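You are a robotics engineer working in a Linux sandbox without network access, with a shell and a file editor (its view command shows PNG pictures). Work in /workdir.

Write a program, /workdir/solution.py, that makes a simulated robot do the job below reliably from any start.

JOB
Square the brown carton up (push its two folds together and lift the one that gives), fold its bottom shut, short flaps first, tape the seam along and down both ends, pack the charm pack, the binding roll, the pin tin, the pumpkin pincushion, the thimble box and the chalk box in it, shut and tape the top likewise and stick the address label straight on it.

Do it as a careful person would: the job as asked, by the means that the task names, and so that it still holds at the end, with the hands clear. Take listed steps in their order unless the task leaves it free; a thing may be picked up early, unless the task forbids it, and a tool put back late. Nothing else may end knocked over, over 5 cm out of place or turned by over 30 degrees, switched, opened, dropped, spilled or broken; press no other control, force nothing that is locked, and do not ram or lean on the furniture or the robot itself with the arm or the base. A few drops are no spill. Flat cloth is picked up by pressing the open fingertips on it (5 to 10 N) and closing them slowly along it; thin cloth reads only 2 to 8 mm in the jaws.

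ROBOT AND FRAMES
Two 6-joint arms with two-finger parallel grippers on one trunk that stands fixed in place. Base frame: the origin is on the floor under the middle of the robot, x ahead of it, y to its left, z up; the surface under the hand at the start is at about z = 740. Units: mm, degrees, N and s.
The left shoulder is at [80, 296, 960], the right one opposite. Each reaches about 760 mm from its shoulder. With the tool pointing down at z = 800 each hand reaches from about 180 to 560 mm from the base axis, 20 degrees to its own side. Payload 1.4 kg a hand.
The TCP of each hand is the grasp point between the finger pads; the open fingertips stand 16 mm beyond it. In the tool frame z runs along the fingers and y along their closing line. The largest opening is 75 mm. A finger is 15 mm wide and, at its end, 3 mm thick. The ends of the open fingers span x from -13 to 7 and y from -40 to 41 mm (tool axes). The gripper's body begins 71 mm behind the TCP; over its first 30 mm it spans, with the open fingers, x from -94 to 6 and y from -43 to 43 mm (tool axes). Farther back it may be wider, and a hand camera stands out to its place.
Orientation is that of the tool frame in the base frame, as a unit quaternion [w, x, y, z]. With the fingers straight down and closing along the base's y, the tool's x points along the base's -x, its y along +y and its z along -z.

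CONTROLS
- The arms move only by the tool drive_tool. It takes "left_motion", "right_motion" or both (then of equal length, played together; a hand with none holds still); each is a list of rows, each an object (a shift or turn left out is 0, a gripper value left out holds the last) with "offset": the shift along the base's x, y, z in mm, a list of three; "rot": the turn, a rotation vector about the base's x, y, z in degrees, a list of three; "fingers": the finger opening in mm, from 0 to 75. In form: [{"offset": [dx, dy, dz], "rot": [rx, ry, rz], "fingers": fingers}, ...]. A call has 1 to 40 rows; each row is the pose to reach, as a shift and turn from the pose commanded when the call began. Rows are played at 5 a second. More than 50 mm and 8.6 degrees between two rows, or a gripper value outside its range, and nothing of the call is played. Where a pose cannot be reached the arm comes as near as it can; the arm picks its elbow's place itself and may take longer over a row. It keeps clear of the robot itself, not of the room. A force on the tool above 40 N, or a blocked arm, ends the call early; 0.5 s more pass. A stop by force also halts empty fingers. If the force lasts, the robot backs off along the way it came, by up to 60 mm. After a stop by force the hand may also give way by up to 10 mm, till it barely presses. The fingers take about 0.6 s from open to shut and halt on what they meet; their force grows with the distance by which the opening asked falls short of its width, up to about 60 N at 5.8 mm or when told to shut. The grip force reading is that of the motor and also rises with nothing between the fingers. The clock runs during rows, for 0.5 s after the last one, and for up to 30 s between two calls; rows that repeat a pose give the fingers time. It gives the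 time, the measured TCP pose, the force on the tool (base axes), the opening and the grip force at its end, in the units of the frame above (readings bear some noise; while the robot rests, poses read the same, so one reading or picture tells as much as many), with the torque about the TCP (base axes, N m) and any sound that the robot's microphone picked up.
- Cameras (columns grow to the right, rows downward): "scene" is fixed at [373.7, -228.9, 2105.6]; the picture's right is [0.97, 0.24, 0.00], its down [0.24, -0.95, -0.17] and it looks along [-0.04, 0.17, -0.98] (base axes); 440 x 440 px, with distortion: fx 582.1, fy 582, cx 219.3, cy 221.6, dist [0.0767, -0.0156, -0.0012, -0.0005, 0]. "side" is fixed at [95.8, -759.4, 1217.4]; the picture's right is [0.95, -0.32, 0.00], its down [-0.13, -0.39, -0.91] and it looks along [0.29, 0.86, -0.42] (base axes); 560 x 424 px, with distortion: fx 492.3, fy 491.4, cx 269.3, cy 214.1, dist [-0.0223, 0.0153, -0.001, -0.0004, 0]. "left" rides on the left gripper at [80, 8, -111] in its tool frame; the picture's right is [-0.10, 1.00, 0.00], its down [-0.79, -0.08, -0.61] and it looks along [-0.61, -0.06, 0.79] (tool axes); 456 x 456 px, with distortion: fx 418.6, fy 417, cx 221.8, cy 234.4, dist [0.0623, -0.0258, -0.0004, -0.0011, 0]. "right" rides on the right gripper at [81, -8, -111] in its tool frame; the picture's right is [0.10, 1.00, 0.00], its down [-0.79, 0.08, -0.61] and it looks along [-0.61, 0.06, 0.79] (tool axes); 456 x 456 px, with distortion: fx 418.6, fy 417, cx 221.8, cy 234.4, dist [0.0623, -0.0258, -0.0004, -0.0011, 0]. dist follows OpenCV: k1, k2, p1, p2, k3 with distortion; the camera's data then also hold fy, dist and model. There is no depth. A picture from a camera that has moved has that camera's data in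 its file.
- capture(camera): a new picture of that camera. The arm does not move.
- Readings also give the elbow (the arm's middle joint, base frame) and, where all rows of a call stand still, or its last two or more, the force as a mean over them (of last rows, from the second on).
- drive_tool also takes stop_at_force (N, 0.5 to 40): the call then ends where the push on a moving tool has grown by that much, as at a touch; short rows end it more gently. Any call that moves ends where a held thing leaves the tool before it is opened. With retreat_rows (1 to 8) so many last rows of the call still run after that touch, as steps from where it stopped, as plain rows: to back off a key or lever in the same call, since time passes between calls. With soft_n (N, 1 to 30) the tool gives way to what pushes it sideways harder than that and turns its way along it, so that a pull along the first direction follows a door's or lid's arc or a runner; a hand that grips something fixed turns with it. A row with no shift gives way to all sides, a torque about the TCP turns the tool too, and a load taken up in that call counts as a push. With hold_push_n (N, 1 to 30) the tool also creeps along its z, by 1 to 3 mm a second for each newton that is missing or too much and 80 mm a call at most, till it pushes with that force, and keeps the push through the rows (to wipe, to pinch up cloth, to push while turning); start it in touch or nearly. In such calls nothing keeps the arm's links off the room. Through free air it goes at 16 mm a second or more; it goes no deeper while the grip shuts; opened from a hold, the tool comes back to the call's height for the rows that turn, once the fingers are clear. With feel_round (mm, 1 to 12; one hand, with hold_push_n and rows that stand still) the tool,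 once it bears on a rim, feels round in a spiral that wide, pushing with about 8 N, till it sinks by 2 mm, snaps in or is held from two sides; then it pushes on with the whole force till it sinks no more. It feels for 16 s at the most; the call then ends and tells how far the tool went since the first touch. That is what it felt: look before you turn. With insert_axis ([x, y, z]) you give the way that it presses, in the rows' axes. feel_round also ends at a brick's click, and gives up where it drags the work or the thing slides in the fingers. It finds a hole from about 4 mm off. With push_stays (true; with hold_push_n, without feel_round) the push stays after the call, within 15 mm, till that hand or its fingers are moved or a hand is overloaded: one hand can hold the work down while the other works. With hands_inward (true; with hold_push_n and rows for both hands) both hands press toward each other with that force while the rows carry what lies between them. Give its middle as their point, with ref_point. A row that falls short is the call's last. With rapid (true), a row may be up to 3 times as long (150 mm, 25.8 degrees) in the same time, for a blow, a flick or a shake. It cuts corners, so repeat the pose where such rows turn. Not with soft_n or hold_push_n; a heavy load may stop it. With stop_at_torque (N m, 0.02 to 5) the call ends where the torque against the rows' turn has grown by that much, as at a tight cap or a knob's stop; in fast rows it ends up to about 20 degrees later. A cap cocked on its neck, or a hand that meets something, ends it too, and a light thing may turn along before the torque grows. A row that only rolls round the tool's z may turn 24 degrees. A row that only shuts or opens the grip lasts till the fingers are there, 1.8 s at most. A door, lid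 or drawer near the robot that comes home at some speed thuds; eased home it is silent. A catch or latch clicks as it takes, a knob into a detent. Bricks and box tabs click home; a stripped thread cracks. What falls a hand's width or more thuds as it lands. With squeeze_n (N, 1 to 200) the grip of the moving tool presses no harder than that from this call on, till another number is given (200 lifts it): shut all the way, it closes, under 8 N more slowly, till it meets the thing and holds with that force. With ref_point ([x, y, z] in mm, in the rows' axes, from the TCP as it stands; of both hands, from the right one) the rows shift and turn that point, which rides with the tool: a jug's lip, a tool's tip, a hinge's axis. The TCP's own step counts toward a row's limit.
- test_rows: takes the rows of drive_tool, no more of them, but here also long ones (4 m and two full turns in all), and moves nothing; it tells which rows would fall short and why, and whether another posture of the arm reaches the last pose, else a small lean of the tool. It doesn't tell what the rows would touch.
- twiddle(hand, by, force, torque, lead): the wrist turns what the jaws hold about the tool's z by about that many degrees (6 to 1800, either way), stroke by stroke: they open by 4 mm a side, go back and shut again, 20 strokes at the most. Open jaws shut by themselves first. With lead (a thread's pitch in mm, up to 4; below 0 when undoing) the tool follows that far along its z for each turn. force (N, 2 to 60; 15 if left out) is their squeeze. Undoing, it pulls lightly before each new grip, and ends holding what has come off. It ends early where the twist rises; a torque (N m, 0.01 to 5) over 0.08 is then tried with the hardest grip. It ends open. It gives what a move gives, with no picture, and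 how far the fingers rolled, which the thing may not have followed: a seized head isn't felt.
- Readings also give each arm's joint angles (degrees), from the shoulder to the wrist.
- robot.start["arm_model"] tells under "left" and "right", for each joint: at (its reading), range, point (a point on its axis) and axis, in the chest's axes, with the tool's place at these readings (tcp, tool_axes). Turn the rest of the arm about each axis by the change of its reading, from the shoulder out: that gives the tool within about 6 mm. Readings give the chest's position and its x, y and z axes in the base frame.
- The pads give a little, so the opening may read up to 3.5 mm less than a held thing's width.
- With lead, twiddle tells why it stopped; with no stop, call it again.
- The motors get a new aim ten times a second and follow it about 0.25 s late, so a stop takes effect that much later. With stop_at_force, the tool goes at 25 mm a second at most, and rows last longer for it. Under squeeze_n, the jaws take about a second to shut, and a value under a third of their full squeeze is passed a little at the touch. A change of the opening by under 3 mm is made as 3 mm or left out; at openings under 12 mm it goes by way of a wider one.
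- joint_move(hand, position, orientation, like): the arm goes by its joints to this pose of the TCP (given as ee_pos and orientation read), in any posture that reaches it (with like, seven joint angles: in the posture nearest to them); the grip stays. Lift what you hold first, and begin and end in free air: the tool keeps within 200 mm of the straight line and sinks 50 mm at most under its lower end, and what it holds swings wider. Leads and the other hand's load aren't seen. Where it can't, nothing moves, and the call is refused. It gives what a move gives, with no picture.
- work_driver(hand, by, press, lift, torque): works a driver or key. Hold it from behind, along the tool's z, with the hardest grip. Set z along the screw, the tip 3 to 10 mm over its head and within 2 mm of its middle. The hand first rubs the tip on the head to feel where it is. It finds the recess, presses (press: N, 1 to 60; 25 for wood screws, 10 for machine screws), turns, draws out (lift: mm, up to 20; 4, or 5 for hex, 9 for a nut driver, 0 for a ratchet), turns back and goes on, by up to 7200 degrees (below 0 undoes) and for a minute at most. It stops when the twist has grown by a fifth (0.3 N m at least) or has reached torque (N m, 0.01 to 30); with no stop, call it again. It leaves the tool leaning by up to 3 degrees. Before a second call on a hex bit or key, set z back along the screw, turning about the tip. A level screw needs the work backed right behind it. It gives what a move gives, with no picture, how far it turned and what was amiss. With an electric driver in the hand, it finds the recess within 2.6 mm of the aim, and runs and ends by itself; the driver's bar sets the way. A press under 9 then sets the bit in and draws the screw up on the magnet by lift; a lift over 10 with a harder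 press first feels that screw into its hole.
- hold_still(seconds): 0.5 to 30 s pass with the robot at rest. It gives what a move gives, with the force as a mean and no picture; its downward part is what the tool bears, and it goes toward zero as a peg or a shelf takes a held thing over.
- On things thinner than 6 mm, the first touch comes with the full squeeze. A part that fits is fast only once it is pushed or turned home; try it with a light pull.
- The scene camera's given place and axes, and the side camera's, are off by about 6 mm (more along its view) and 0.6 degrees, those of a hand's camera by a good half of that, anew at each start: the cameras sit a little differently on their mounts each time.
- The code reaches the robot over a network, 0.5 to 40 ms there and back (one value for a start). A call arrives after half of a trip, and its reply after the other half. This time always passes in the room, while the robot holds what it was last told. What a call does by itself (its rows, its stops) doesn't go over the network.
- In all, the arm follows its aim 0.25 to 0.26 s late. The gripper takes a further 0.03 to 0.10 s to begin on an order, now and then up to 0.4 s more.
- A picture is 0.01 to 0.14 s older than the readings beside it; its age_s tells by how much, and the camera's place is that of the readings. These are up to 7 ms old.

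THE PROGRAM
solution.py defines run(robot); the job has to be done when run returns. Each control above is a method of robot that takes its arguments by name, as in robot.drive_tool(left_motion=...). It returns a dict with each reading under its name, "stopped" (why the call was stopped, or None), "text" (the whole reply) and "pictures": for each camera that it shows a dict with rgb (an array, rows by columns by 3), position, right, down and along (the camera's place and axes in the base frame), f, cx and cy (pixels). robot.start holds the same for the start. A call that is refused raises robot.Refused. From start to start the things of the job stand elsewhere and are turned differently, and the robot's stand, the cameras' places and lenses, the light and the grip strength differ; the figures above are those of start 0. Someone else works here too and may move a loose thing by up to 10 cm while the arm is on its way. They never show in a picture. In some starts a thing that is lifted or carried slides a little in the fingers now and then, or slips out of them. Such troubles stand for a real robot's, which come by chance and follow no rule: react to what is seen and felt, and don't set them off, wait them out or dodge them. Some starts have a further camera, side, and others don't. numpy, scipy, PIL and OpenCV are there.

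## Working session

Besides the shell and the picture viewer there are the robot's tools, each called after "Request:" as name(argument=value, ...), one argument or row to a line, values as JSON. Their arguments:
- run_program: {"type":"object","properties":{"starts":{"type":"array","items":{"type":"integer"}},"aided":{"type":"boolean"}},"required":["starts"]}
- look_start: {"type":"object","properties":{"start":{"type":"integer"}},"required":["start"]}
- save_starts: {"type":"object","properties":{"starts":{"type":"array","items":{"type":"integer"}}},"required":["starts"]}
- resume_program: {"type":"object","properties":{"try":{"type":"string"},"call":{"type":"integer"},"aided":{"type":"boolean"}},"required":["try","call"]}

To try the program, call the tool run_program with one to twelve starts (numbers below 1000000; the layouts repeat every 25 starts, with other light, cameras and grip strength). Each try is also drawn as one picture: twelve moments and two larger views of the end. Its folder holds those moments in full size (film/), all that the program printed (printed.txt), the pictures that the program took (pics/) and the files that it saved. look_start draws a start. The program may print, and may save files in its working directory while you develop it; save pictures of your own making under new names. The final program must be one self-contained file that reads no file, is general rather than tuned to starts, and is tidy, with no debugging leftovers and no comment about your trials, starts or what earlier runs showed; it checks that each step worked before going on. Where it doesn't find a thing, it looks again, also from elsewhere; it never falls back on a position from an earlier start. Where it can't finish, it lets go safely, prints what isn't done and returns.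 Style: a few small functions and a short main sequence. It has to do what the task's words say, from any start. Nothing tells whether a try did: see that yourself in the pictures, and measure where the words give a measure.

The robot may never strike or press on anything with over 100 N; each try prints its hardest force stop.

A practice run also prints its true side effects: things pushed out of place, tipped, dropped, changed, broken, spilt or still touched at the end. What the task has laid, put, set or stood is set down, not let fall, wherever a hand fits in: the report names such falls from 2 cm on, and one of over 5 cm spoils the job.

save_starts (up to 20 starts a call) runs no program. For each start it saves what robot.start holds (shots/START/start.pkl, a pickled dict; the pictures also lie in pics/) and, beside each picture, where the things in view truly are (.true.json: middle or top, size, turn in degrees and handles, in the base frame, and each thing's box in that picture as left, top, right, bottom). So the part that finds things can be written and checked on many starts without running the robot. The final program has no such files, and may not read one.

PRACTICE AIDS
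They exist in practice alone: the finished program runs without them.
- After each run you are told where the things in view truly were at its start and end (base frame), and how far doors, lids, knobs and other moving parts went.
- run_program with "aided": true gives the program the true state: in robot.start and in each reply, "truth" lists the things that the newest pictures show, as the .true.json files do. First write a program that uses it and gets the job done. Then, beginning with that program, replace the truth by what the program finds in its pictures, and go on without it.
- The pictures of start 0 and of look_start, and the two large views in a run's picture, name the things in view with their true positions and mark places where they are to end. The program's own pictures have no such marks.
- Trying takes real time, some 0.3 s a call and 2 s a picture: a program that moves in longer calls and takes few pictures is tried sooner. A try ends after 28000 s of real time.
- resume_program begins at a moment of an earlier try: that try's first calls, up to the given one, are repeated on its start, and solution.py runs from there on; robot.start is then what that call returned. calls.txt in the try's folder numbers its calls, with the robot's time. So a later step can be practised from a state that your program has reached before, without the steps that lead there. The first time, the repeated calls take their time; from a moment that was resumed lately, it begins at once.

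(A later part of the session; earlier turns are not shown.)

```bash
cd /workdir; cat src/carton.py
```

```text
# ---------------------------------------------------------------- the carton

FAR, LEFT, NEAR, RIGHT = range(4)  # its walls and flaps; far and near are the long ones


@dataclasses.dataclass
class Carton:
    """The opened carton. Its rim frame lies in the end that is worked on: z out of it, x through the far wall."""
    rim: Pose
    skew: float = 0  # degrees out of square
    flaps: tuple = (0, 0, 0, 0)  # how far those at the rim are folded in
    foot: float = 0  # and those at the other end

    def but(self, **changes):
        return dataclasses.replace(self, **changes)

    def folded(self, angles):
        return self.but(flaps=[angles.get(k, angle) for k, angle in enumerate(self.flaps)])

    @property
    def height(self):
        return 104 + 68 * cos(self.foot)

    @property
    def stands(self):
        return self.rim.R[2, 2] > 0.9

    def hinge(self, k):
        """The frame on a flap's crease, with x outward."""
        s = 1 if k < 2 else -1
        if k % 2:
            return self.rim * upright((0, 102 * s, -4), 90 * k + self.skew)
        return self.rim * upright(72 * s * vec(cos(self.skew), sin(self.skew), 0), 90 * k)

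    def flap(self, k, angle):
        return self.hinge(k) * Pose(R=rotmat(-angle * Y))

    def blocks(self):
        blocks = []
        for k, angle in enumerate(self.flaps):
            hinge, wide, deep = self.hinge(k), (200, 140)[k % 2], (102, 94)[k % 2]
            blocks += [Block(hinge * Pose(-deep / 2 * Z), (4, wide + 4, deep)),
                       Block(hinge * Pose(R=rotmat(-angle * Y)) * Pose(35 * Z), (4, wide - 2, 70)),
                       Block(hinge * Pose(-deep * Z, rotmat(self.foot * Y)) * Pose(-35 * Z), (4, wide - 2, 70))]
        return blocks

    def changed(self, numbers):
        """The carton shifted and turned on the table, skewed, and with its flaps folded further."""
        x, y, yaw, skew, *folds = numbers
        middle = self.rim * (-51 * Z)
        sink = 72 * (cos(self.skew + skew) - cos(self.skew)) * self.rim.R[2, 0]
        return self.but(rim=upright(middle + (x, y, sink), yaw) * (self.rim + -middle), skew=self.skew + skew, flaps=np.add(self.flaps, folds).clip(-8, 95))

    def leaning(self, turn, lean):
        """Tool axes that lean from upright toward a heading in the rim frame."""
        return self.rim.R @ rotmat(turn * Z) @ rotmat(-lean * Y) @ DOWN


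def believe(g, carton, *doubts):
    g.carton, g.doubts, g.things["carton"] = carton, doubts, carton.blocks()
    return carton


def track(g, *guesses, hands=SIDE, skew=4, bent=(), trust=0.03):
    """Looks at the carton and fits each guess to the pictures, with the flaps that may be bent; gives the best, with some trust in the first."""
    believe(g, *guesses)
    views = []
    for turn, wide, least in ((0, 40, 0.38), (45, 80, 0.3), (-45, 60, 0.25)):
        views += look(g, np.mean(solids(g.things["carton"]), (0, 1)), hands, turn, 450)
        hidden, fits = solids(g.blocks("carton")), []
        for carton in guesses:
            for spread, grain in (((wide, wide, wide / 3, skew, 0, 0, 0, 0), 3), ((5, 5, 3, skew / 2, *10 * np.isin(range(4), bent)), 0.8)):
                numbers, contrast = fit(views, card, lambda n: solids(carton.changed(n).blocks()), np.zeros(8), spread, hidden, grain)
                carton = carton.changed(numbers)
            fits.append((contrast - trust * len(fits), carton))
        contrast, carton = max(fits, key=lambda pair: pair[0])
        state(g, "track %s skew %.0f flaps %s %s" % (DEV.off(carton), carton.skew, np.round(carton.flaps), ["%.2f" % f[0] for f in fits]))
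        if contrast > least:
            return believe(g, carton)
    raise Failed("the carton is not to be seen")


def tube(flat, angle):
    """The carton that lies where the flat one did, with its short walls raised by an angle."""
    return Carton(flat * Pose((-51, 70 - 72 * cos(angle), 2 + 72 * sin(angle)), rotmat(-90 * Y)), angle - 90)


def work_spot(g):
    """The place on the table where both hands can best work on the carton, with its seam toward the left shoulder."""
    fixed = clearance(g, g.blocks("carton", "gun", *GOODS), brink=44)
    handy = 3 * np.minimum(fixed, 138) + 1.5 * np.minimum(clearance(g, g.things["gun"], brink=200), 135) - away((446, -190))
    place = GRID.reshape(-1, 3)[handy.argmax()]
    return upright(place, heading(shoulder("left") - place) - 94)


def work_space(g):
    """The room that the carton takes as it is stood up and turned over."""
    return [Block(g.spot * Pose(40 * Z), (220, 235, 80))]


# ---------------------------------------------------------------- squaring up

def at_folds(flat, x, lift=0, height=7):
    """The hands at the two folds of the flat carton, the right one on its arc as that fold rises by an angle."""
    left = tip(vec(x, 173, 3.5), rotmat(-39 * X) @ DOWN)
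    radius = np.interp(lift, (30, 60), (140, 132))
    right = tip(vec(x, -36 - radius * cos(lift), height + 1.5 + radius * sin(lift)), axes(vec(0, 0.15, -1), Y))
    return dict(left=flat * left, right=flat * right)


def astride(flat, angle):
    """The right hand with its fingers 50 mm apart, one on either side of the raised fold."""
    lean = min(30, 87 - angle / 2)
    slope = min(90 - angle, lean)
    fold = vec(0, -30 - 144 * cos(angle), 5 + 144 * sin(angle))
    return flat * tip(fold + 25 * vec(0, cos(lean) + 2 * sin(lean) * sin(slope) / cos(slope), -sin(lean)), rotmat(lean * X) @ rotmat(-28 * Y) @ DOWN)


def swept(flat, there):
    """The room that the flat carton takes as it slides to another place, is folded over to the left there and is tipped up."""
    slide = [block for share in (1, 0.6, 0.3) for block in bulk("carton", flat.toward(there, share)) if there is not flat]
    folding = Block(there * Pose(172 * Y, rotmat(27 * X)) * Pose((0, 70, 40)), (242, 140, 80))
    tipping = Block(there * Pose((121, 75, 0), rotmat(-40 * Y)) * Pose((72, 0, 10)), (150, 214, 20))
    return [*slide, folding, tipping]


def plan_squaring(g, flat, reluctance):
    """Where the flat carton is to lie, with some reluctance to move it, and where along its folds the hands are to push."""
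    fixed = g.blocks("carton", *GOODS)
    crowding = min(0, apart(g.things["carton"], fixed) - 8)

    def slack(there, x):
        yield ((there * (70 * Y))[0] - 335) / 5
        yield 50 * on_table(g, there * vec((-60, -170, 0), (-60, 185, 0))) - 30
        for lift in (0, 90):
            yield from (room(g.arms[hand], pose + there.R @ (0, 8 * SIDE[hand], 2), 10, fixed) for hand, pose in at_folds(there, x, lift).items())
        *slide, folding, _ = swept(flat, there)
        yield from (apart([block], fixed) - crowding for block in slide)
        yield apart(g.things["label"], [folding]) + 5

    def rate(option):
        cost, there, x = option
        yield 12 - cost / 50
        yield from (spare * (2.5 if there is flat else 1) for spare in slack(there, x))
        blocks = swept(flat, there)
        yield 12 - cost / 50 - len(in_way(g, blocks)) - np.interp(apart(blocks[-1:], fixed), (-10, 5), (6, 0))
        if there is not flat:
            yield sliding(g, flat, there, fixed)[1]

    places = [placed(numbers) for numbers in itertools.product(range(340, 521, 15), range(-330, -59, 10), range(-8, 21, 4))]
    moves = [(0, flat)] + [(reluctance + np.dot(flat.gap(there), (0.4, 1.5)), there) for there in places]
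    options = sorted(((cost + abs(x), there, x) for cost, there in moves for x in (0, -30)), key=lambda option: option[0])
    (_, there, x), rating = best(options, rate)
    log("squaring", np.round(there.p - flat.p)[:2], there.gap(flat)[1], x, rating)
    check(rating > -3, "there is no room to square the carton up")
    return there, x


def still_there(g, flat):
    """Makes sure, with the hands over it, that the flat carton has not been moved."""
    shift, contrast = fit([View(g, name) for name in ("scene", *SIDE)], card, lambda n: flat * (FLAT(n) - TABLE * Z), np.zeros(3), (15, 15, 5), solids(g.blocks("carton")), 1.5)
    log("still", shift, "%.2f" % contrast)
    check(norm(shift) < 14 and contrast > 0.12, "the carton has been moved")


def pull(way):
    """The push of fingertips that slide the flat carton along a way."""
    return 8 * (0.45 * unit(way[-2].p - way[-3].p) - Z)


def sliding(g, flat, there, blocks):
    """The way of each hand as they slide the flat carton to another place, and how well the two keep clear."""
    def rate(arm, others, option):
        number, way = option
        yield 15 - number / 12
        for pose, other in zip(way, others):
            yield room(arm, pose, 50, blocks, g.things["carton"], other)
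        yield off_body(arm, arm.command(way[-2], pull(way))) + 2

    ways, worst, others = {}, np.inf, [None] * 8
    for hand, s in SIDE.items():
        tracks = [[flat.toward(there, share) * vec(x, s * y, 11 - s) for share in np.linspace(0, 1, 6)] for y in (110, 70) for x in (-30, -70, 20)]
        options = [[tip(p, attitudes(hand, p, [lean], [turn], [turn])[0]) for p in (track[0] + 40 * Z, *track, track[-1] + 40 * Z)]
                   for lean in (15, 25, 0, 35, 45) for turn in (0, 30, -30) for track in tracks]
        (_, ways[hand]), rating = best(enumerate(options), functools.partial(rate, g.arms[hand], others))
        worst, others = min(worst, rating), [arm_balls(g.arms[hand], pose, 50) for pose in ways[hand]]
    return ways, worst


def drag(g, flat, there):
    """Slides the flat carton along the table under the open fingertips of both hands."""
    ways, rating = sliding(g, flat, there, g.blocks("carton"))
    log("drag", rating)
    check(rating > -3, "the hands have no room to slide the carton")
    for hand, way in ways.items():
        travel(g, hand, way[0], 50)
    still_there(g, flat)
    g.move(speed=80, **{hand: way[1] for hand, way in ways.items()})
    g.move(push=dict.fromkeys(SIDE, -8 * Z), **{hand: way[1] for hand, way in ways.items()})
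    g.move(speed=40, push={hand: pull(way) for hand, way in ways.items()}, **{hand: way[1:-1] for hand, way in ways.items()})
    g.move(push={hand: arm.push + 0.2 * arm.lag.clip(-20, 20) * (X + Y) for hand, arm in g.arms.items()}, left=g.left.goal, right=g.right.goal)
    state(g, "dragged %s %s" % (np.round(g.left.lag), np.round(g.right.lag)))
    g.move(speed=80, **{hand: [g.arms[hand].pose, way[-1]] for hand, way in ways.items()})
    g.left.idle = g.right.idle = True


def raise_fold(g, flat, x, height):
    """Pushes the two folds together and lifts the right one; tells whether it gives, and then the left hand stays at its fold."""
    across, start = flat.R[:, 1], at_folds(flat, x, 0, height)

    def squeeze(force, *angles):
        g.move(speed=45, push=dict(left=-force * across - (4 + force / 12) * Z, right=force * across),
               left=start["left"], right=[at_folds(flat, x, angle, height)["right"] for angle in angles])
        state(g, "fold %d %.0f" % (angles[-1], g.right.lag @ across))
        return -32 < g.right.lag @ across < 12

    for hand, s in SIDE.items():
        travel(g, hand, start[hand] + 8 * s * across + 70 * Z, 20 * (hand == "right"))
    still_there(g, flat)
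    g.move(speed=80, **{hand: start[hand] + 8 * s * across + 8 * Z for hand, s in SIDE.items()})
    push = dict(left=-2 * Z, right=g.right.lag * Z / g.right.give(Z))
    g.move(speed=30, push=push, **{hand: [start[hand] + 8 * s * across, start[hand]] for hand, s in SIDE.items()})
    if squeeze(6, 0) and squeeze(18, 0) and squeeze(18, 12):
        if squeeze(6, 20, 30, 45):
            squeeze(2, 60, 75, 90)
            squeeze(0.5, 70, 50)
            g.move(speed=80, right=[g.right.goal + -45 * across, g.right.goal + (60 * Z - 60 * across)])
            return True
        squeeze(6, 30, 12, 0)
    g.move(speed=80, **{hand: [g.arms[hand].pose + 8 * s * across + lift * Z for lift in (15, 70)] for hand, s in SIDE.items()})
    g.left.idle = g.right.idle = True
    return False


def open_flat(g):
    """Opens the flat carton part of the way."""
    heights, reluctance = itertools.cycle((7, 5, 9, 4)), 50
    g.carton, g.spot = None, work_spot(g)
    for _ in range(10):
        flat = locate(g, "carton")
        there, x = plan_squaring(g, flat, reluctance)
        if make_room(g, swept(flat, there) + work_space(g)):
            continue
        if there is not flat:
            drag(g, flat, there)
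            note(g, "carton", there)
            reluctance += 100
        elif raise_fold(g, flat, x, next(heights)):
            return check(track(g, tube(flat, 45), tube(flat, 4), hands=["right"], skew=10).skew > -70, "the carton falls flat again")
    raise Failed("the carton does not open")


def square_up(g):
    """Holds the raised fold so far past upright that the carton springs back to square."""
    carton = g.carton
    flat = carton.rim * tube(Pose(), carton.skew + 90).rim.inv()
    first, across = carton.skew + 90, flat.R[:, 1]
    travel(g, "right", astride(flat, first) * Pose(-50 * Z) + -12 * across, 50)
    g.move(speed=60, right=astride(flat, first) + -12 * across)
    g.play(dict(right=[(astride(flat, angle), 2.5 * across - np.interp(angle, (70, 100), (0, 6)) * Z) for angle in np.linspace(first, 100, 12)]))
    g.move(push=dict(right=across - 8 * Z), right=astride(flat, 100), left=g.left.goal)
    state(g, "astride", True)
    g.move(left=[g.left.goal + (15 * across + 30 * Z), g.left.goal + (110 * across + 130 * Z)])
    park(g, "left")
    g.move(speed=60, push=dict(right=-4 * Z), right=[astride(flat, angle) for angle in (115, 130, 139)])
    g.wait(12)
    state(g, "over", True)
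    g.move(speed=60, right=[astride(flat, 120), astride(flat, 100) + 40 * Z, astride(flat, 90) + 80 * Z])
    check(abs(track(g, tube(flat, 88), skew=10).skew) < 6, "the carton does not stay square")


# ---------------------------------------------------------------- folding the flaps

def pinching(carton, k, along, R):
    """The grasp of a flap, in its own frame, by a hand that has these axes while the flap is upright."""
    return carton.flap(k, 0).inv() * tip(carton.flap(k, 0) * vec(0, along, 46 + carton.flaps[k] / 8), R)


def take_flap(g, hand, k, along, R):
    """Grips a flap, to work on it at its crease; gives the hand's pose for any angle of it."""
    carton, arm = g.carton, g.arms[hand]
    grasp = pinching(carton, k, along, R)
    pose = carton.flap(k, carton.flaps[k]) * grasp
    travel(g, hand, pose * Pose(-45 * Z), 45 - carton.flaps[k] / 5)
    g.move(speed=80, **{hand: pose})
    g.grip(rows=4, squeeze=35, **{hand: 0})
    check(1 < arm.width < 6, "the flap is not in the fingers")
    arm.point = grasp.inv() * (along * Y)
    return lambda angle: carton.flap(k, angle) * grasp


def leave_flap(g, hand):
    arm = g.arms[hand]
    g.move(**{hand: arm.pose})
    g.grip(**{hand: 28})
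    arm.point = FINGERTIPS
    g.move(speed=80, **{hand: arm.goal * Pose(-55 * Z)})


def bring_back(g):
    """Slides the standing carton back to the work spot by a long flap, if it has strayed; gives the carton."""
    carton = g.carton
    there = carton.but(rim=g.spot + carton.height * Z)
    if np.all(carton.rim.gap(there.rim) < vec(24, 8)) or min(carton.flaps[::2]) > 65:
        return carton

    def rate(option):
        hand, k, along, R = option
        for each, out in itertools.product((carton, there), (0, 45)):
            pose = each.flap(k, each.flaps[k]) * pinching(carton, k, along, R) * Pose(-out * Z)
            yield room(g.arms[hand], pose, 45, g.blocks("carton"), np.delete(each.blocks(), 3 * k + 1).tolist())

    options = [(hand, k, s * along * (1 - k), carton.leaning(-90 * s, lean)) for hand, s in SIDE.items() for k in (FAR, NEAR)
               for along, lean in ((0, 0), (30, 20), (45, 35), (70, 52), (82, 66), (82, 74)) if lean < 40 or carton.flaps[2 - int(s)] > 60]
    (hand, k, *hold), rating = best(options, rate)
    log("bring back", *carton.rim.gap(there.rim), hand, k, hold[0], rating)
    if rating < 2 and np.all(carton.rim.gap(there.rim) < vec(34, 11)):
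        return carton
    check(rating > -4, "no hand can fetch the carton back")
    held = take_flap(g, hand, k, *hold)
    g.move(speed=50, **{hand: there.rim * carton.rim.inv() * held(carton.flaps[k]) + 2 * Z})
    leave_flap(g, hand)
    return track(g, there)


def fold_short_flap(g, k):
    """Bends a short flap in by the right hand's grip, then pushes it past level with the upper finger till its crease has set."""
    carton, s = bring_back(g), 2 - k
    if carton.flaps[k] > 60:
        return
    held = take_flap(g, "right", k, 20 * s, carton.leaning(carton.skew, 20))

    def pressing(angle, width=48):
        R = held(np.interp(angle, (52, 75, 126), (52, 40, 14))).R
        return tip(carton.flap(k, angle) * vec(2, 20 * s, 47), R) * Pose(-width / 2 * s * Y)

    g.move(spin=25, push=dict(right=-3 * Z), right=[held(angle) for angle in np.linspace(carton.flaps[k], 52, 4)])
    believe(g, carton.folded({k: 25}))
    g.right.point = FINGERTIPS + 24 * s * Y
    g.move(push=dict(right=-6 * Z), right=held(52))
    state(g, "bent", True)
    for angle, width, force in ((55, 32, 6), (70, 48, 4)):
        g.move(push=dict(right=-force * Z), fingers=dict(right=width), right=pressing(angle, width))
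    state(g, "opened", True)
    for angle in (85, 100, 112, 125):
        g.lead("right", [pressing(angle)], [-unit(carton.flap(k, angle).R[:, 0] + 2 * Z)])
        believe(g, carton.folded({k: 50}))
        state(g, "crease %d %.0f" % (angle, norm(g.right.push)), angle > 120)
    g.wait(12)
    g.move(speed=60, right=[pressing(112), pressing(85), pressing(85) + 75 * Z])
    g.right.point = FINGERTIPS
    check(track(g, carton.folded({k: 72}), carton.folded({k: 10})).flaps[k] > 60, "the short flap does not stay folded")


def bridge(g):
    """Holds both short flaps down under the backs of the right fingers; gives the pose from which the hand came."""
    carton, keel = g.carton, vec(-52, 0, -13)
    above, *pressing = (Pose(carton.rim * vec(-4, 0, height), rotmat(-15 * carton.rim.R[:, 1]) @ carton.leaning(-90, lean)) * Pose(-keel)
                        for height, lean in ((80, -24), (25, -35), (10, -35), (-4, -35)))
    travel(g, "right", above, 0)
    g.right.point = keel
    g.lead("right", pressing, near=3)
    state(g, "bridge %.0f" % norm(g.right.push), True)
    return above


def fold_long_flap(g, k):
    """Bends a long flap in by the left hand's grip, over the short ones, and holds it till its crease has set."""
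    carton = bring_back(g)
    above = bridge(g) if max(carton.flaps[::2]) < 25 else None
    held = take_flap(g, "left", k, 82 * (1 - k), carton.leaning(-90, 72 if k == FAR else 66))

    def wrist_up(angle):
        """The hand on the flap, with its wrist raised where it would otherwise be aimed at the robot's body."""
        poses = [tip(held(angle) * FINGERTIPS, rotmat(rise * carton.rim.R[:, 0]) @ held(angle).R) for rise in range(0, 19, 3)]
        return max(poses, key=lambda pose: min(4, g.left.margin(pose), off_body(g.left, g.left.command(pose, -8 * Z))))

    g.move(spin=25, push=dict(left=-8 * Z), left=[held(angle) for angle in np.linspace(carton.flaps[k], 38, 3)])
    believe(g, carton.folded({k: 20}))
    state(g, "half", True)
    check(g.left.width < 9, "the long flap jams on the short ones")
    if above:
        g.move(speed=80, right=above)
        g.right.point, g.right.idle = FINGERTIPS, True
    g.move(spin=25, push=dict(left=-8 * Z), left=[wrist_up(53), wrist_up(66), wrist_up(79)])
    state(g, "bent w%d" % g.left.width, True)
    g.wait(15)
    g.move(push=dict(left=-3 * Z), left=[wrist_up(62), held(45)])
    leave_flap(g, "left")
    check(track(g, carton.folded({k: 43}), bent=[k]).flaps[k] > 30, "the long flap does not stay folded")


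# ---------------------------------------------------------------- standing up and turning over

def lay_down(g):
    """Clamps the taped carton between the open left fingers and the right fingertips, and turns it onto its far wall."""
    if g.carton.foot:
        return
    carton, ground, hub = g.carton, g.spot * upright(-20 * X, -12), Pose((-20, 0, -52))
    hubs = [carton.rim * hub, *(ground * Pose((a / 3, 0, 121 * cos(a) + 94 * sin(a) + 3 * sin(2 * a)), rotmat(a * Y)) for a in range(0, 91, 15))]
    turning = [carton.but(rim=frame * hub.inv()).blocks() for frame in hubs]
    choices = dict(left=[(12 - pitch / 2, rotmat(spin * Y) @ axes(-Y, -Z) @ rotmat(pitch * Y)) for spin in range(-75, 31, 15) for pitch in range(0, 21, 5)],
                   right=[(12 * R[:, 2] @ ground.R[:, 1], R) for R in attitudes("right", ground.p, range(32, 91, 8), range(0, 121, 8), range(-105, 106, 15))])

    def way(hand, R):
        stations = [(hubs[0], 135), *((frame, 105) for frame in hubs), (hubs[-1], 135)]
        return [tip(frame * (SIDE[hand] * y * Y), frame.R @ R if hand == "left" else R) for frame, y in stations]

    def rate(hand, option):
        yield option[0]
        for pose, blocks in zip(way(hand, option[1]), [turning[0], *turning, turning[-1]]):
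            yield room(g.arms[hand], pose, 70 * (hand == "left"), g.blocks("carton"), blocks)

    ways = {}
    for hand in SIDE:
        (liking, R), rating = best(choices[hand], functools.partial(rate, hand))
        log("flank", liking, np.round((R if hand == "left" else ground.R.T @ R)[1] * 10), rating)
        check(rating > -3, "there is no room beside the carton")
        ways[hand] = way(hand, R)
        travel(g, hand, ways[hand][0], 70 * (hand == "left"))
    lying = Carton(hubs[-1] * hub.inv() * Pose(-104 * Z, rotmat(180 * Y)), foot=90)
    believe(g, carton, lying)
    g.move(speed=40, **{hand: poses[1] for hand, poses in ways.items()})
    for force, first, last in ((4, 1, 3), (8, 2, 6), (8, 6, -1)):
        push = {hand: -force * s * ground.R[:, 1] for hand, s in SIDE.items()}
        g.move(speed=40, spin=20, push=push, **{hand: poses[first:last] for hand, poses in ways.items()})
        state(g, "rolled", True)
    g.move(speed=60, **{hand: poses[-2:] for hand, poses in ways.items()})
    check(track(g, lying, carton, skew=0).foot, "the carton has not rolled over")


def stand_up(g):
    """Raises the lying carton by its upper flap and stands it on the work spot."""
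    if g.carton.stands:
        return
    carton, body = g.carton, Pose((74, 0, g.carton.height))
    standing = carton.but(rim=g.spot + carton.height * Z)
    start, end = carton.rim * (Pose(R=rotmat(-90 * Y)) * body).inv(), g.spot * Pose(-74 * X)

    def way(pitch, slant, camera):
        R = axes(vec(0, sin(slant), -cos(slant)), camera * vec(0, cos(slant), sin(slant)))

        def hold(ground, tilt, deep=28, ahead=0, below=25):
            """The hand on the flap of the tilted carton, by how deep in and how far below it the lower finger is."""
            edge = ground * Pose(R=rotmat((tilt - 90) * Y)) * body * Pose((72, 0, 70))
            return edge * Pose((-below, 0, -deep), rotmat(ahead * Y)) * tip(25 * X, R)

        return [hold(start, 0, -30, pitch, 12), hold(start, 0, 13, pitch, 16), hold(start, pitch / 2, 21, pitch / 2, 2), hold(start, pitch),
                *(hold(start.toward(end, s) + 32 * Z, pitch + (72 - pitch) * s) for s in (0, 0.33, 0.67, 1)), hold(end + Z, 72),
                hold(end, 90, 30, -18, 29), hold(end, 90, -15, -18, 29)]

    def rate(option):
        hand, pitch, slant, camera = option
        yield 20 - abs(slant) / 8 - (pitch - 30) / 2
        for k, pose in enumerate(way(pitch, slant, camera)):
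            yield room(g.arms[hand], pose, 50, g.blocks("carton"), carton.blocks()[3:] if k < 2 else ())

    (hand, *choice), rating = best(itertools.product(SIDE, (30, 40, 50), range(-70, 71, 10), (1, -1)), rate)
    poses = way(*choice)
    log("stand", hand[0], *choice, rating)
    check(rating > 0, "no hand can raise the carton")
    park(g, OTHER[hand])
    travel(g, hand, poses[0], 50)
    g.move(speed=60, **{hand: poses[1:4]})
    g.grip(rows=4, squeeze=30, **{hand: 0})
    state(g, "gripped", True)
    check(g.arms[hand].width > 1, "the flap is not in the fingers")
    believe(g, standing, carton)
    g.move(speed=80, **{hand: poses[4:9]})
    g.grip(**{hand: 35})
    g.move(speed=60, **{hand: poses[9:]})
    check(track(g, standing, carton).stands, "the carton does not stand")
```

```bash
cd /workdir; cat src/tape.py src/main.py src/dev.py
```

```text
# ---------------------------------------------------------------- taping

TAPING = Pose((-52, -17, 30), axes(vec(sin(10), 0, -cos(10)), X))  # the grasp of the gun, with the camera over its roll
ROLLER = vec(141, -50, 29)


def heard(g, sound):
    return re.search(rf"\b{sound}\b", g.reply["text"]) is not None


def turn_gun(g):
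    """Lays the gun down beside the work spot, turned so that the right hand can grasp it for taping."""
    def slack(frame):
        yield g.right.margin(frame * TAPING) - 3
        yield apart(bulk("gun", frame), work_space(g))
        yield from reaching(g, "right", "gun", frame, TAPING)

    def rate(frame):
        yield 14 - np.dot(gun.gap(frame), (1 / 40, 1 / 60))
        yield from slack(frame)
        yield 50 * on_table(g, frame * vec((-50, 0, 0), (30, 70, 0), (30, -60, 0))) - 30
        yield apart(bulk("gun", frame), g.blocks("gun")) - 8
        yield best(ways, lambda way: itertools.chain(way[:1], reaching(g, way[1], "gun", frame, way[2])))[1]

    for _ in range(3):
        gun = g.frames["gun"] or locate(g, "gun")
        if min(slack(gun)) > -3:
            return
        ways = list(takes(g, "gun", gun))
        frames = [upright(gun.p + (x, y, 0), yaw) for x in range(-160, 121, 20) for y in range(-140, 101, 20) for yaw in range(0, 121, 8)]
        frame, rating = best(frames, rate)
        check(rating > -3, "there is no room to turn the gun")
        log("rest", np.round(frame.p - gun.p)[:2], heading(frame.R[:, 0]), rating)
        shift(g, "gun", [frame])
    raise Failed("the gun cannot be grasped for taping")


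def rolling(rim, along, height, turn):
    """The right hand with the gun's roller over the seam; a positive turn lets the handle trail. Either way it points a little to the near side."""
    past_elbow = np.clip(heading(rim.inv() * shoulder("left")) - 88, 0, 12)
    R = rotmat(np.interp(turn, (-54, 0, 42), (past_elbow, 0, -5)) * Z) @ rotmat(turn * X) @ np.column_stack([-Z, -Y, -X])
    return rim * Pose((0, along, height), R) * Pose(-ROLLER) * TAPING


def roll(g, stations, ahead=0, down=0, speed=40):
    """Takes the roller through some stations with a push, which the left hand backs along the seam; tells whether tape came off."""
    arm, rim = g.right, g.carton.rim
    push, poses = vec(0, ahead, -down), [rolling(rim, *station) for station in stations]
    pushes = dict(right=rim.R @ push, left=g.left.push * Z - 0.7 * ahead * rim.R[:, 1])
    target, ripped = poses[-1] * arm.point, False
    for _ in range(4):
        g.move(speed=speed, spin=25, push=pushes, right=poses, left=g.left.goal)
        ripped, miss = ripped or heard(g, "rip"), (target - arm.pose * arm.point) @ rim.R
        log("roll", stations[-1], np.round(-miss), np.round(arm.force @ rim.R))
        check(norm(miss) < 28, "the roller has left its way")
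        if norm(miss[push == 0]) < 4.5:
            break
        poses = [arm.goal + rim.R @ (0.9 * miss * (push == 0))]
    return ripped


def bear_down(g, force):
    """Holds the carton to the table with the left hand, pressing lightly at first to feel that it is there."""
    for push in (max(6, -g.left.push[2]), force):
        g.move(push=dict(left=-push * Z), left=g.left.goal)
        check(norm(g.left.lag) < 16, "the left hand finds no hold on the carton")


def lift_off(g):
    """Takes the left hand off the carton, parting the fingers first so that their tips come free of the card."""
    g.move(left=g.left.goal)
    g.grip(left=36)
    g.move(left=g.left.goal + g.carton.rim.R @ (0, 32, 28))
    park(g, "left")


def hold_seam(g):
    """Presses both long flaps shut with the left hand, a fingertip on each."""
    def pose(height, lean=50):
        return tip(g.carton.rim * vec(0, 40, height), g.carton.leaning(-88, lean))

    ajar = min(g.carton.flaps[::2]) < 70
    travel(g, "left", pose(75), 75)
    for height, width in ((40, 58), (26, 36), (13, 28), (5, 28)):
        g.lead("left", [pose(height)], near=5)
        state(g, "seam %.0f" % norm(g.left.push))
        check(height > 20 or not ajar or norm(g.left.push) > 2, "the fingers have missed the flaps")
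        g.grip(left=width)
    g.move(push=dict(left=g.left.push - 3 * Z), left=max((pose(5, lean) for lean in range(32, 45, 3)), key=lambda steep: min(0, g.left.margin(steep))))
    bear_down(g, 17)
    state(g, "seam held", True)
    believe(g, g.carton.but(flaps=(90,) * 4), g.carton.but(flaps=(52, 87) * 2))


def hold_aside(g):
    """Holds the carton down on the far side of the seam, clear of the gun's way over its left end."""
    rim, blocks = g.carton.rim, g.things["carton"]
    way = [arm_balls(g.right, rolling(rim, *station), 22) for station in ((60, 14, -54), (115, 14, -54), (113, -45, -54), (120, -45, -35))]
    way = [np.concatenate(column) for column in zip(*way)]
    options = [tip(rim * vec(46, 62, 3), R) for R in attitudes("left", rim.p, range(20, 66, 9), range(-90, 16, 15)) if sticks(R, Z)]

    def rate(pose):
        yield g.left.margin(pose * Pose(-25 * Z) + 10 * Z) + 5
        yield joints("left", pose)[0][2] - 60  # a bent elbow stays clear of the gun's handle
        yield room(g.left, pose, 0, (), blocks)
        yield between([column[16:] for column in arm_balls(g.left, pose, 0)], way)

    pose, rating = best(options, rate)
    log("aside", pose.R[:, 2] @ rim.R * 10, rating)
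    travel(g, "left", pose * Pose(-25 * Z) + 10 * Z, 0)
    g.move(speed=50, left=pose)
    bear_down(g, 12)


def lay_tape(g):
    """Rolls tape up the right end of the carton, along the seam and down the left end, and cuts it; tells whether all of it stuck."""
    travel(g, "right", rolling(g.carton.rim, -140, -20, 42))
    roll(g, [(-122, -42, 42)], speed=60)
    stuck = [roll(g, [(-116, -43, 42), (-116, -41, 42), (-116, -11, 42)], ahead=6.5, speed=20)]
    state(g, "wall", True)
    believe(g, g.carton.but(rim=g.carton.rim * Pose(-g.right.lag @ g.carton.rim.R * Y / 2)), *g.doubts)
    roll(g, [(-119, -10, 42), (-118, 10, 35), (-105, 19, 20), (-90, 17, 5)])
    stuck.append(roll(g, [(-86, 13, 5), (-58, 13, 5)], ahead=1, down=7, speed=30))
    state(g, "mid", True)
    lift_off(g)
    roll(g, [(10, 13, -10), (50, 14, -54)], down=7, speed=30)
    hold_aside(g)
    stuck.append(roll(g, [(92, 14, -54)], down=7))
    state(g, "end", True)
    roll(g, [(98, 16, -54), (113, 16, -54), (122, 10, -54)])
    roll(g, [(123, -10, -54)])
    stuck.append(roll(g, [(115, -10, -54), (115, -12, -54), (115, -43, -54)], ahead=-7, speed=20))
    state(g, "down", True)
    for turn in (-45, -35, -25, -15):
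        g.move(spin=25, push=dict(right=g.right.push), right=rolling(g.carton.rim, 115, -44, turn))
        if heard(g, "snap"):
            break
    roll(g, [(117, -44, turn), (140, -44, turn)])
    state(g, "taped %s" % stuck, True)
    lift_off(g)
    return all(stuck)


def tape(g):
    """Tapes the folded flaps at the rim shut, and lays the gun down where it was taken from."""
    bring_back(g)
    turn_gun(g)
    pick(g, "gun", lambda frame: ("right", TAPING))
    g.right.point = TAPING.inv() * ROLLER
    track(g, g.carton, hands=["left"], skew=1)
    hold_seam(g)
    stuck = lay_tape(g)
    g.right.point = FINGERTIPS
    put(g, "right", g.frames["gun"])
    flaps = track(g, g.carton, *g.doubts, skew=1).flaps
    check(stuck and min(flaps) > 75, "the tape does not hold")


# ---------------------------------------------------------------- the job

TRIES = 5


def free_hand(g, hand):
    """Takes a hand off the work, and lays down what it carries or looks for what it has lost."""
    arm, carried = g.arms[hand], g.arms[hand].carried
    arm.point = FINGERTIPS
    if carried and holds(arm, *carried):
        g.move(speed=80, **{hand: arm.goal + max(30, TABLE + 240 - arm.goal.p[2]) * Z})
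        return put(g, hand, g.frames[carried[0]])
    if carried:
        name, fallen = carried[0], arm.goal * carried[1].inv()
        note(g, name, placed((*fallen.p[:2], heading(fallen.R[:, 0]))))
        g.frames[name] = g.frames[name] if packed(g, name) else None
    let_go(g, hand, min(75, arm.width + 20))
    g.move(speed=80, **{hand: [arm.goal * Pose(-45 * Z), arm.goal * Pose(-45 * Z) + 40 * Z]})
    park(g, hand)


def recover(g):
    """Frees both hands after some trouble, and looks where things are now."""
    with contextlib.suppress(Failed):
        g.move(left=g.left.pose, right=g.right.pose)
    for hand in ("left", "right", "left"):
        with contextlib.suppress(Failed):
            if g.arms[hand].goal.gap(PARK[hand])[0] > 20 or g.arms[hand].carried:
                free_hand(g, hand)
    with contextlib.suppress(Failed):
        if g.carton:
            track(g, g.carton, *g.doubts, trust=0)


def attempt(g, step, *details):
    """Tries a step a few times; tells whether it has worked."""
    for _ in range(TRIES):
        try:
            log("STEP", DEV.n, step.__name__, *details)
            step(g, *details)
            return True
        except Exception as trouble:
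            log("TROUBLE", trouble, "" if isinstance(trouble, Failed) else __import__("traceback").format_exc()[-400:])
            print("Trouble:", trouble)
            recover(g)
    return False


def tidy_up(g):
    """Puts the tape gun back where it was found, as nearly as the carton lets it, and the hands out of the way."""
    home = g.homes.get("gun")
    if home and np.any(locate(g, "gun").gap(home) > vec(30, 15)):
        places = [home + (x, y, 0) for x, y in itertools.product((-18, 0, 18), repeat=2)]
        shift(g, "gun", [max(places, key=lambda place: min(8, apart(bulk("gun", place), g.things["carton"])) - place.gap(home)[0] / 4)])
        check(np.all(locate(g, "gun").gap(home) < vec(38, 20)), "the gun is not back in its place")
    park(g)


SHUTTING = [(fold_short_flap, LEFT), (fold_short_flap, RIGHT), (fold_long_flap, FAR), (fold_long_flap, NEAR)]
JOB = {"find the things": [(get_ready,)],
       "square the carton up": [(open_flat,), (square_up,)],
       "fold the bottom shut": [(turn_gun,), (stand_up,), *SHUTTING],
       "tape the bottom": [(tape,)],
       "turn the carton over": [(lay_down,), (stand_up,)],
       **{f"pack the {name}": [(pack, name)] for name in STOWAGE},
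       "fold the top shut": SHUTTING,
       "tape the top": [(tape,)],
       "stick the label on": [(stick_label,)]}


def run(robot):
    g, to_do = Rig(robot), list(JOB)
    while to_do and all(attempt(g, *step) for step in JOB[to_do[0]]):
        to_do.pop(0)
    if not attempt(g, tidy_up):
        to_do.append("put the tape gun back")
    print("Not done: " + "; ".join(to_do) if to_do else "The job is done.")

import pickle, re, base64, io, time, zlib
np.set_printoptions(precision=1, suppress=True, linewidth=200)
TRIES = 3; RESUME = None; ARMS = False
class DEV:
    n = 0; g = None; T = {}; views = []; said = []; f = None
def log(*a):
    print(re.sub(r'\[ +', '[', re.sub(' +', ' ', ' '.join('%.1f' % x if isinstance(x, float) else str(x) for x in a))), file=DEV.f, flush=True)
class _Pk(pickle.Pickler):
    def persistent_id(s, o):
        if type(o).__name__ in ('Pose', 'Block', 'View', 'Carton', 'Good', 'Floor', 'Arm', 'Spot') and not isinstance(o, type): return (type(o).__name__, dict(o.__dict__))
class _Up(pickle.Unpickler):
    def persistent_load(s, i):
        o = globals()[i[0]].__new__(globals()[i[0]]); o.__dict__.update(i[1]); return o
def dumps(o): b = io.BytesIO(); _Pk(b).dump(o); return b.getvalue()
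def loads(b): return _Up(io.BytesIO(b)).load()
def keep(g):
    pickle.dump((DEV.n, zlib.compress(dumps(({h: dict(a.__dict__) for h, a in g.arms.items()}, {k: v for k, v in g.__dict__.items() if k not in ('robot', 'arms', 'left', 'right', 'reply', 'views')})))), DEV.st); DEV.st.flush()
class Taped:
    def __init__(s, robot): s.r = robot
    def __getattr__(s, k):
        f = getattr(s.r, k)
        if k in ('start', 'Refused'): return f
        def call(**kw):
            keep(DEV.g) if DEV.g else 0
            r = f(**kw); DEV.n += 1
            DEV.last = {t['name']: t for t in r.get('truth', [])} if k == 'capture' else {}; DEV.T.update(DEV.last); DEV.seen = {n: (t, i) for n, (t, i) in getattr(DEV, 'seen', {}).items() if i > DEV.n - 7}; DEV.seen.update({n: (t, DEV.n) for n, t in DEV.last.items()}); DEV.fresh = {n: t for n, (t, i) in DEV.seen.items()}
            odd = [l for l in r['text'].split('\n') if not l.startswith(('t:', 'left_', 'right_', 'chest', 'left joints', 'right joints', 'taken', 'truth', 'stops so'))]
            if odd or r['stopped']: log('  #%d' % DEV.n, k, r['stopped'], odd)
            return r
        return call
_rig, _view = Rig.__init__, View.__init__
def _rig2(g, robot):
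    DEV.f = open('log.txt', 'w'); DEV.st = open('states.bin', 'wb'); DEV.vf = open('views.bin', 'wb')
    _rig(g, Taped(robot)); DEV.g = g
    if RESUME:
        DEV.n = RESUME[0]
        arms, rest = loads(zlib.decompress(base64.b64decode(RESUME[1])))
        for h, d in arms.items(): g.arms[h].__dict__.update(d)
        g.__dict__.update(rest)
def _view2(v, g, name):
    _view(v, g, name); v.truth = DEV.last; v.n = DEV.n
    pickle.dump(dumps(v), DEV.vf); DEV.vf.flush()
Rig.__init__, View.__init__ = _rig2, _view2
def side(g):
    if 'side' in g.robot.start['pictures'] or RESUME:
        try: g.robot.capture(camera='side')
        except g.robot.Refused: pass
def state(g, tag='', pic=False, show=('brown carton',)):
    if pic: side(g)
    o = []
    for n, t in sorted(DEV.T.items()):
        if 'now' in t: o.append(''.join(w[0] for w in n.split()[2:]).upper()[:2] + '=%d' % t['now'])
        elif n in show: o.append('%s%s y%d t%d' % (n.split()[-1], np.array(t['centre'], int), t['yaw'], t['tilt']))
    a = ' | '.join('%s %s e%s F%s w%.0f' % (h[0], np.round(m.pose * m.point).astype(int), np.round(-m.lag).astype(int), np.round(m.force).astype(int), m.width) for h, m in g.arms.items() if m.goal.gap(PARK[h])[0] > 30)
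    log('#%d' % DEV.n, tag, a if ARMS else '', ' '.join(x for x in o if x not in DEV.said and not x.endswith(('=0', '=1')))); DEV.said = o
def _off(c):
    m = c.rim * (-51 * Z); W = [t['centre'] for n, t in DEV.fresh.items() if n == 'brown carton' or n.endswith('wall')]
    B = np.array([b.pose.p for b in c.blocks()[::3]]); e = [B[cdist([w], B).argmin()] - w for w in W]
    t = DEV.fresh.get('brown carton'); y = heading(c.rim.R[:, 1])
    return '%s yaw %.0f err %s %s' % (np.round(m), y - 90, np.mean(e, 0) if e else '', '%.1f' % wrap(y - t['yaw'], 180) if t else '')
DEV.off = _off; DEV.fresh = {}

def steps(g, first=0, last=99, tries=True):
    for n, s in list(enumerate([s for v in JOB.values() for s in v] + [(tidy_up,)]))[first:last + 1]:
        if not tries: s[0](g, *s[1:])
        elif not attempt(g, *s): break
```

```bash
cd /workdir; cat src/goods.py
```

```text
# ---------------------------------------------------------------- picking up and putting down

LIFT = 35 * Z  # so far a thing goes straight up and down, past its neighbours


def over(pose, righting=0):
    """Where a hand hovers before it comes down to a pose; a leaning hand that is righted has that pose better in sight."""
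    above = pose + (70 * Z - (50 + 2 * righting) * (X + Y) * pose.R[:, 2])
    return above * Pose(R=rotmat(righting * max(0, -pose.R[2, 0]) * Y))


def grasps(name, lean, askew=0, tilt=0):
    """Tool poses in a thing's frame that hold it by its sides; a positive lean lowers the camera."""
    turn = rotmat(askew * Z) @ rotmat(tilt * X)
    if name == "gun":
        return [Pose((-75, -17, 30), turn @ rotmat(-lean / 2 * Y) @ DOWN)]
    form, size, _ = GOODS[name]
    yaws = range(0, 360, 90 if form is CUBE else 20)
    height = 16 if form is PLUMP else size[2] - abs(tilt) / 4
    return [upright(height * Z, yaw) * Pose(R=turn @ rotmat(-lean * Y) @ DOWN) * Pose((4, 0, -8)) for yaw in yaws]


def thickness(name, grasp):
    """The width of a thing between the fingers."""
    return BULK[name][0][1][np.abs(grasp.R[:2, 1]).argmax()]


def opening(name, grasp):
    return min(75, thickness(name, grasp) + 22)


def holds(arm, name, grasp):
    return abs(arm.width - thickness(name, grasp) + 2) < 9


def reaching(g, hand, name, frame, grasp, blocks=()):
    """Rates how a hand can take or leave a thing in a frame, with some further blocks in its way."""
    pose = frame * grasp
    for each in (pose, over(pose), pose + LIFT, pose.toward(over(pose), 0.5)):
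        yield room(g.arms[hand], each, opening(name, grasp), [*g.blocks(name), *blocks])


def takes(g, name, frame, blocks=()):
    """The ways to take a thing that are within reach, each as a rating, a hand and a grasp."""
    for (askew, tilt), lean, hand in itertools.product(((0, 0), (-12, 0), (12, 0), (0, -12), (0, 12)), range(-30, 61, 10), SIDE):
        for grasp in grasps(name, lean, askew, tilt):
            liking = min(18 - max(lean / 5, -lean / 3) - abs(askew) / 3 - abs(tilt) / 2, 69 - thickness(name, grasp))
            if g.arms[hand].margin(frame * grasp) > 0:
                yield min(liking, *reaching(g, hand, name, frame, grasp, blocks)), hand, grasp


def hover(g, hand, name, grasp):
    """The pose over a thing that has it best in sight, of those from which the way down is clear."""
    def rate(above):
        yield 3
        yield room(g.arms[hand], above, opening(name, grasp), g.blocks())
        yield from (room(g.arms[hand], above.toward(pose, share), opening(name, grasp), g.blocks(name)) for share in (0.3, 0.6))

    pose = g.frames[name] * grasp
    return best((over(pose, righting) for righting in (20, 10, 0)), rate)[0]


def approach(g, name, plan):
    """Brings a hand over a thing, until a look from there shows it still in its place; gives the plan for that place."""
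    seen = None
    for _ in range(5):
        frame = g.frames[name] or locate(g, name)
        hand, grasp, *rest = plan(frame)
        park(g, OTHER[hand])
        travel(g, hand, hover(g, hand, name, grasp), opening(name, grasp))
        if seen and seen.gap(frame)[0] < 15:
            return hand, grasp, *rest
        seen, g.frames[name] = frame, FINDERS[name](g, [View(g, "scene"), View(g, hand)])
        g.arms[hand].idle = True
    raise Failed(f"the {name} does not stay where it is seen")


def pick(g, name, plan):
    """Lifts a thing; plan gives the hand, the grasp and anything else for the frame in which it lies."""
    squeeze, weight = (10, 0.4) if name in GOODS else (200, 4.3)
    for _ in range(4):
        hand, grasp, *rest = approach(g, name, plan)
        arm, pose = g.arms[hand], g.frames[name] * grasp
        g.homes.setdefault(name, g.frames[name])
        g.move(speed=80, **{hand: arm.goal.toward(pose, 0.7)})
        g.move(speed=60, **{hand: pose + arm.lag.clip(-5, 5) * (X + Y)})
        if arm.pose.gap(pose)[0] < 10:
            g.grip(rows=5, squeeze=squeeze, **{hand: 0})
        state(g, "took " + name)
        if holds(arm, name, grasp):
            arm.load = weight, grasp.inv() * np.mean([centre for centre, _ in BULK[name]], 0)
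            g.move(speed=80, **{hand: [pose + LIFT, over(pose)]})
        if holds(arm, name, grasp):
            del g.things[name]
            arm.carried, arm.held, arm.idle = (name, grasp), lining(bulk(name, grasp.inv())), True
            return hand, *rest
        let_go(g, hand, opening(name, grasp))
        g.move(**{hand: over(pose)})
        g.frames[name], arm.idle = None, True
    raise Failed(f"the {name} cannot be picked up")


def let_go(g, hand, width):
    arm = g.arms[hand]
    arm.carried, arm.load, arm.held = None, (0.0, np.zeros(3)), np.zeros((0, 4))
    g.move(**{hand: arm.goal})
    g.grip(**{hand: width})


def put(g, hand, frame):
    """Sets what a hand carries down on the table."""
    name, grasp = g.arms[hand].carried
    travel(g, hand, over(frame * grasp))
    check(holds(g.arms[hand], name, grasp), f"the {name} has slipped out of the fingers")
    g.move(speed=70, **{hand: [frame * grasp + LIFT, frame * grasp]})
    let_go(g, hand, opening(name, grasp))
    note(g, name, frame)
    g.move(**{hand: over(frame * grasp)})
    g.arms[hand].idle = True


def shift(g, name, frames):
    """Moves a good to one of some frames, the best ones first."""
    def plan(frame):
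        def rate(option):
            (number, there), (spare, hand, grasp) = option
            yield min(spare, 12 - 8 * number / len(frames))
            yield from reaching(g, hand, name, there, grasp)

        option, rating = best(itertools.product(enumerate(frames), takes(g, name, frame)), rate)
        if rating < -3:
            raise NoRoom(f"there is no room to move the {name}")
        (_, there), (_, hand, grasp) = option
        log("shift", name[:5], hand[0], np.round(there.p[:2]), rating)
        return hand, grasp, there

    put(g, *pick(g, name, plan))


def likeliest(liking, yaws, count=12):
    """Frames at the places that are liked best, 24 mm apart."""
    order = np.argsort(-liking[::6, ::6], axis=None)[:count]
    return [upright(place, yaw) for place in GRID[::6, ::6].reshape(-1, 3)[order] for yaw in yaws]


def in_way(g, blocks):
    return [name for name in GOODS if name in g.things and apart(g.things[name], blocks) < 5]


def make_room(g, blocks):
    """Moves goods out of some blocks and from where the standing carton would bar them; tells whether there were any."""
    def handy(name, frame):
        return any(take[0] > 2 for take in takes(g, name, frame, [Block(g.spot + 87 * Z, (170, 230, 174))]))

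    moved = False
    for name in sorted(set(GOODS) & set(g.things), key=lambda name: g.things[name][0].pose.p[0]):
        if name in in_way(g, blocks) or not handy(name, g.frames[name] or locate(g, name)):
            free = np.min([clearance(g, g.blocks(name) + blocks), away(g.spot.p) - 130, away(g.things["gun"][1].pose.p) - 170], axis=0)
            liking = 3 * np.minimum(free, 56) - np.abs(away(shoulder("left")) - 380) / 4 - away(shoulder("right")) / 10
            frames = likeliest(liking - 500 * (clearance(g, blocks, brink=40) < 48), range(0, 360, 30), 20)
            with contextlib.suppress(NoRoom):
                shift(g, name, sorted(frames, key=lambda frame: not handy(name, frame)))
                moved = True
    return moved


# ---------------------------------------------------------------- packing

STOWAGE = {  # in the order of packing, each good's frame over the middle of the carton's underside
    "charm pack": upright((0, 66, 7), -90), "binding roll": upright((-39, 0, 7)),
    "pin tin": upright((-39, 0, 45)), "pumpkin pincushion": upright((6, 66, 31), -90),
    "thimble box": upright((14, -66, 7), 90), "chalk box": upright((14, -62, 39), 90)}


def packed(g, name):
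    return g.carton is not None and g.carton.foot > 0 and (np.abs(g.carton.rim.inv() * g.frames[name].p)[:2] < (72, 102)).all()


def stowing(g, name):
    """A good's way down from the rim frame, as deep as the right hand fits into the carton, and the lean of the grasp for that."""
    def frames(drop, lean, turn, inset, tilt):
        frame = STOWAGE[name] * upright((inset, 0, drop - g.carton.height), turn)
        above = Pose(frame * vec(2, 0, 95 - frame.p[2]), rotmat(-tilt * Y) @ frame.R)
        return [frame.toward(above, share) for share in (1, 0.6, 0.3, 0)]

    def rate(option):
        drop, lean, turn, inset, tilt = option
        yield 7 - drop / 3 - abs(turn) / 20 - abs(inset) / 8 + (lean - tilt) / 30
        grasp, way = grasps(name, lean)[0], [g.carton.rim * frame for frame in frames(*option)]
        yield from (room(g.right, frame * grasp, thickness(name, grasp) + 10, g.blocks(name)) for frame in way[::-1])
        yield apart(bulk(name, way[-1] + 10 * Z), g.things["carton"])

    option, rating = best(itertools.product(range(0, 41, 2), range(0, -16, -3), (0, -10, 10, -20, 20), (0, -2, 3, 6), (0, 15)), rate)
    log("stow", name[:5], *option, rating)
    check(rating > -3, f"there is no room for the {name} in the carton")
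    return frames(*option), option[1]


def fetch(g, name, lean):
    """Picks a good up with the right hand leaning so; where it lies too far off for that, it is first moved nearer."""
    def rated(frame):
        options = [grasp for grasp in grasps(name, lean) if thickness(name, grasp) < 60]
        return best(options, lambda grasp: reaching(g, "right", name, frame, grasp))

    def plan(frame):
        grasp, rating = rated(frame)
        check(rating > -3, f"there is no room to grasp the {name}")
        return "right", grasp

    for _ in range(3):
        if rated(g.frames[name] or locate(g, name))[1] > 2:
            break
        free = np.minimum(clearance(g, g.blocks(name), brink=4), clearance(g, g.things["carton"], brink=100) - 20)
        liking = 5 * np.minimum(free, 55) - np.maximum(away(shoulder("right")), 390) - away(g.frames[name].p) / 4
        shift(g, name, sorted(likeliest(liking, range(0, 360, 30), 40), key=lambda frame: -min(8, rated(frame)[1])))
    pick(g, name, plan)


def pack(g, name):
    """Sets a good down in its place in the carton."""
    if g.frames[name] and packed(g, name):
        return
    bring_back(g)
    way, lean = stowing(g, name)
    fetch(g, name, lean)
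    rim, grasp = track(g, g.carton, hands=["left"], skew=0).rim, grasps(name, lean)[0]
    park(g, "left")
    travel(g, "right", rim * way[0] * grasp)
    g.move(speed=70, right=[rim * frame * grasp + -4 * Z for frame in way])
    state(g, "stowed %s" % np.round(g.right.lag), show=())
    check(holds(g.right, name, grasp) and g.right.lag[2] > -15, f"the {name} does not go into the carton")
    let_go(g, "right", thickness(name, grasp) + 10)
    note(g, name, rim * STOWAGE[name] + -g.carton.height * Z)
    g.move(speed=100, right=[rim * frame * grasp for frame in way[::-1]])
    g.right.idle = True


# ---------------------------------------------------------------- the label

def see_label(g, frame, droop=0):
    """How the label lies off a frame, or hangs down from its pinched end by an angle there; None if no look shows that clearly."""
    def shape(numbers):
        hanging = Pose(-30 * X, rotmat((droop + numbers[3]) * Y)) * Pose(30 * X)
        return [frame * hanging * upright((*numbers[:2], 0), numbers[2]) * part(CUBE, 0, (90, 56, 0.4))]

    for turn in (0, 40, -40):
        numbers, contrast = fit(look(g, frame.p, ["right"], turn), WHITE, shape, np.zeros(4), (12, 12, 10, droop / 4))
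        state(g, "label %s %.2f" % (numbers, contrast), show=("address label",))
        if contrast > 0.4 and norm(numbers[:2]) < 25:
            return upright((*numbers[:2], 0), numbers[2])


def peel_label(g, place):
    """Peels the label off its feeder with the left hand and holds it over its place; gives the pinch, in its frame."""
    label = locate(g, "label") + 75 * Z
    pinches = [(turn, pitch, tip(-30 * X, rotmat(turn * Z) @ rotmat(pitch * Y) @ axes(X, camera * Y)))
               for turn in range(-60, 61, 10) for pitch in (18, 26, 34, 42) for camera in (-1, 1)]

    def rate(option):
        turn, pitch, pinch = option
        yield 15 - (abs(turn) + abs(pitch - 26)) / 6
        yield from (room(g.left, frame * pinch, 20, g.blocks("label", "carton"), g.things["label"] + g.things["carton"]) for frame in (label, place + 8 * Z))

    (_, pitch, pinch), rating = best(pinches, rate)
    log("pinch", _, pitch, rating)
    check(rating > -3, "there is no room to take the label")
    travel(g, "left", label * pinch * Pose(-35 * Z), 24)
    g.move(speed=40, left=label * pinch)
    g.grip(rows=4, squeeze=15, left=0)
    g.move(speed=25, left=[label * Pose(shift) * pinch for shift in ((-10, 0, 15), (-20, 0, 70))])
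    g.left.held = vec((0, 0, 45, 30), (0, 0, 75, 30))
    travel(g, "left", place * pinch + 75 * Z)
    g.left.held = np.zeros((0, 4))
    return (see_label(g, place + 75 * Z, pitch + 4) or Pose()).inv() * pinch


def stick_label(g):
    """Lays the label lengthwise on the shut carton and presses it on."""
    carton = track(g, g.carton, skew=0)
    place = carton.rim * upright((-34, 40, 2), -90)

    def dab(x, y, height):
        return tip(place * vec(x, y, height), carton.leaning(20, 25))

    pinch = peel_label(g, place)
    g.move(speed=50, left=place * Pose(7 * Z, rotmat(-5 * Y)) * pinch)
    travel(g, "right", dab(36, 0, 45), 0)
    for x, y in ((36, 0), (0, 0), (-34, 0), *itertools.product((-34, 0, 34), (-18, 18))):
        g.move(speed=80, right=[dab(x, y, 20), dab(x, y, 1)])
        g.move(push=dict(right=-8 * Z), right=dab(x, y, 1))
        if not g.left.idle:
            state(g, "dab", True, show=("address label",))
            g.grip(left=8)
            g.move(speed=30, left=g.left.goal + place.R @ (-45, 0, 5))
            park(g, "left")
        g.move(speed=80, right=[dab(x, y, 1), dab(x, y, 20)])
    laid = see_label(g, track(g, carton, skew=0).rim * carton.rim.inv() * place)
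    check(laid and laid.gap(Pose())[1] < 6, "the label does not lie straight on the carton")
```

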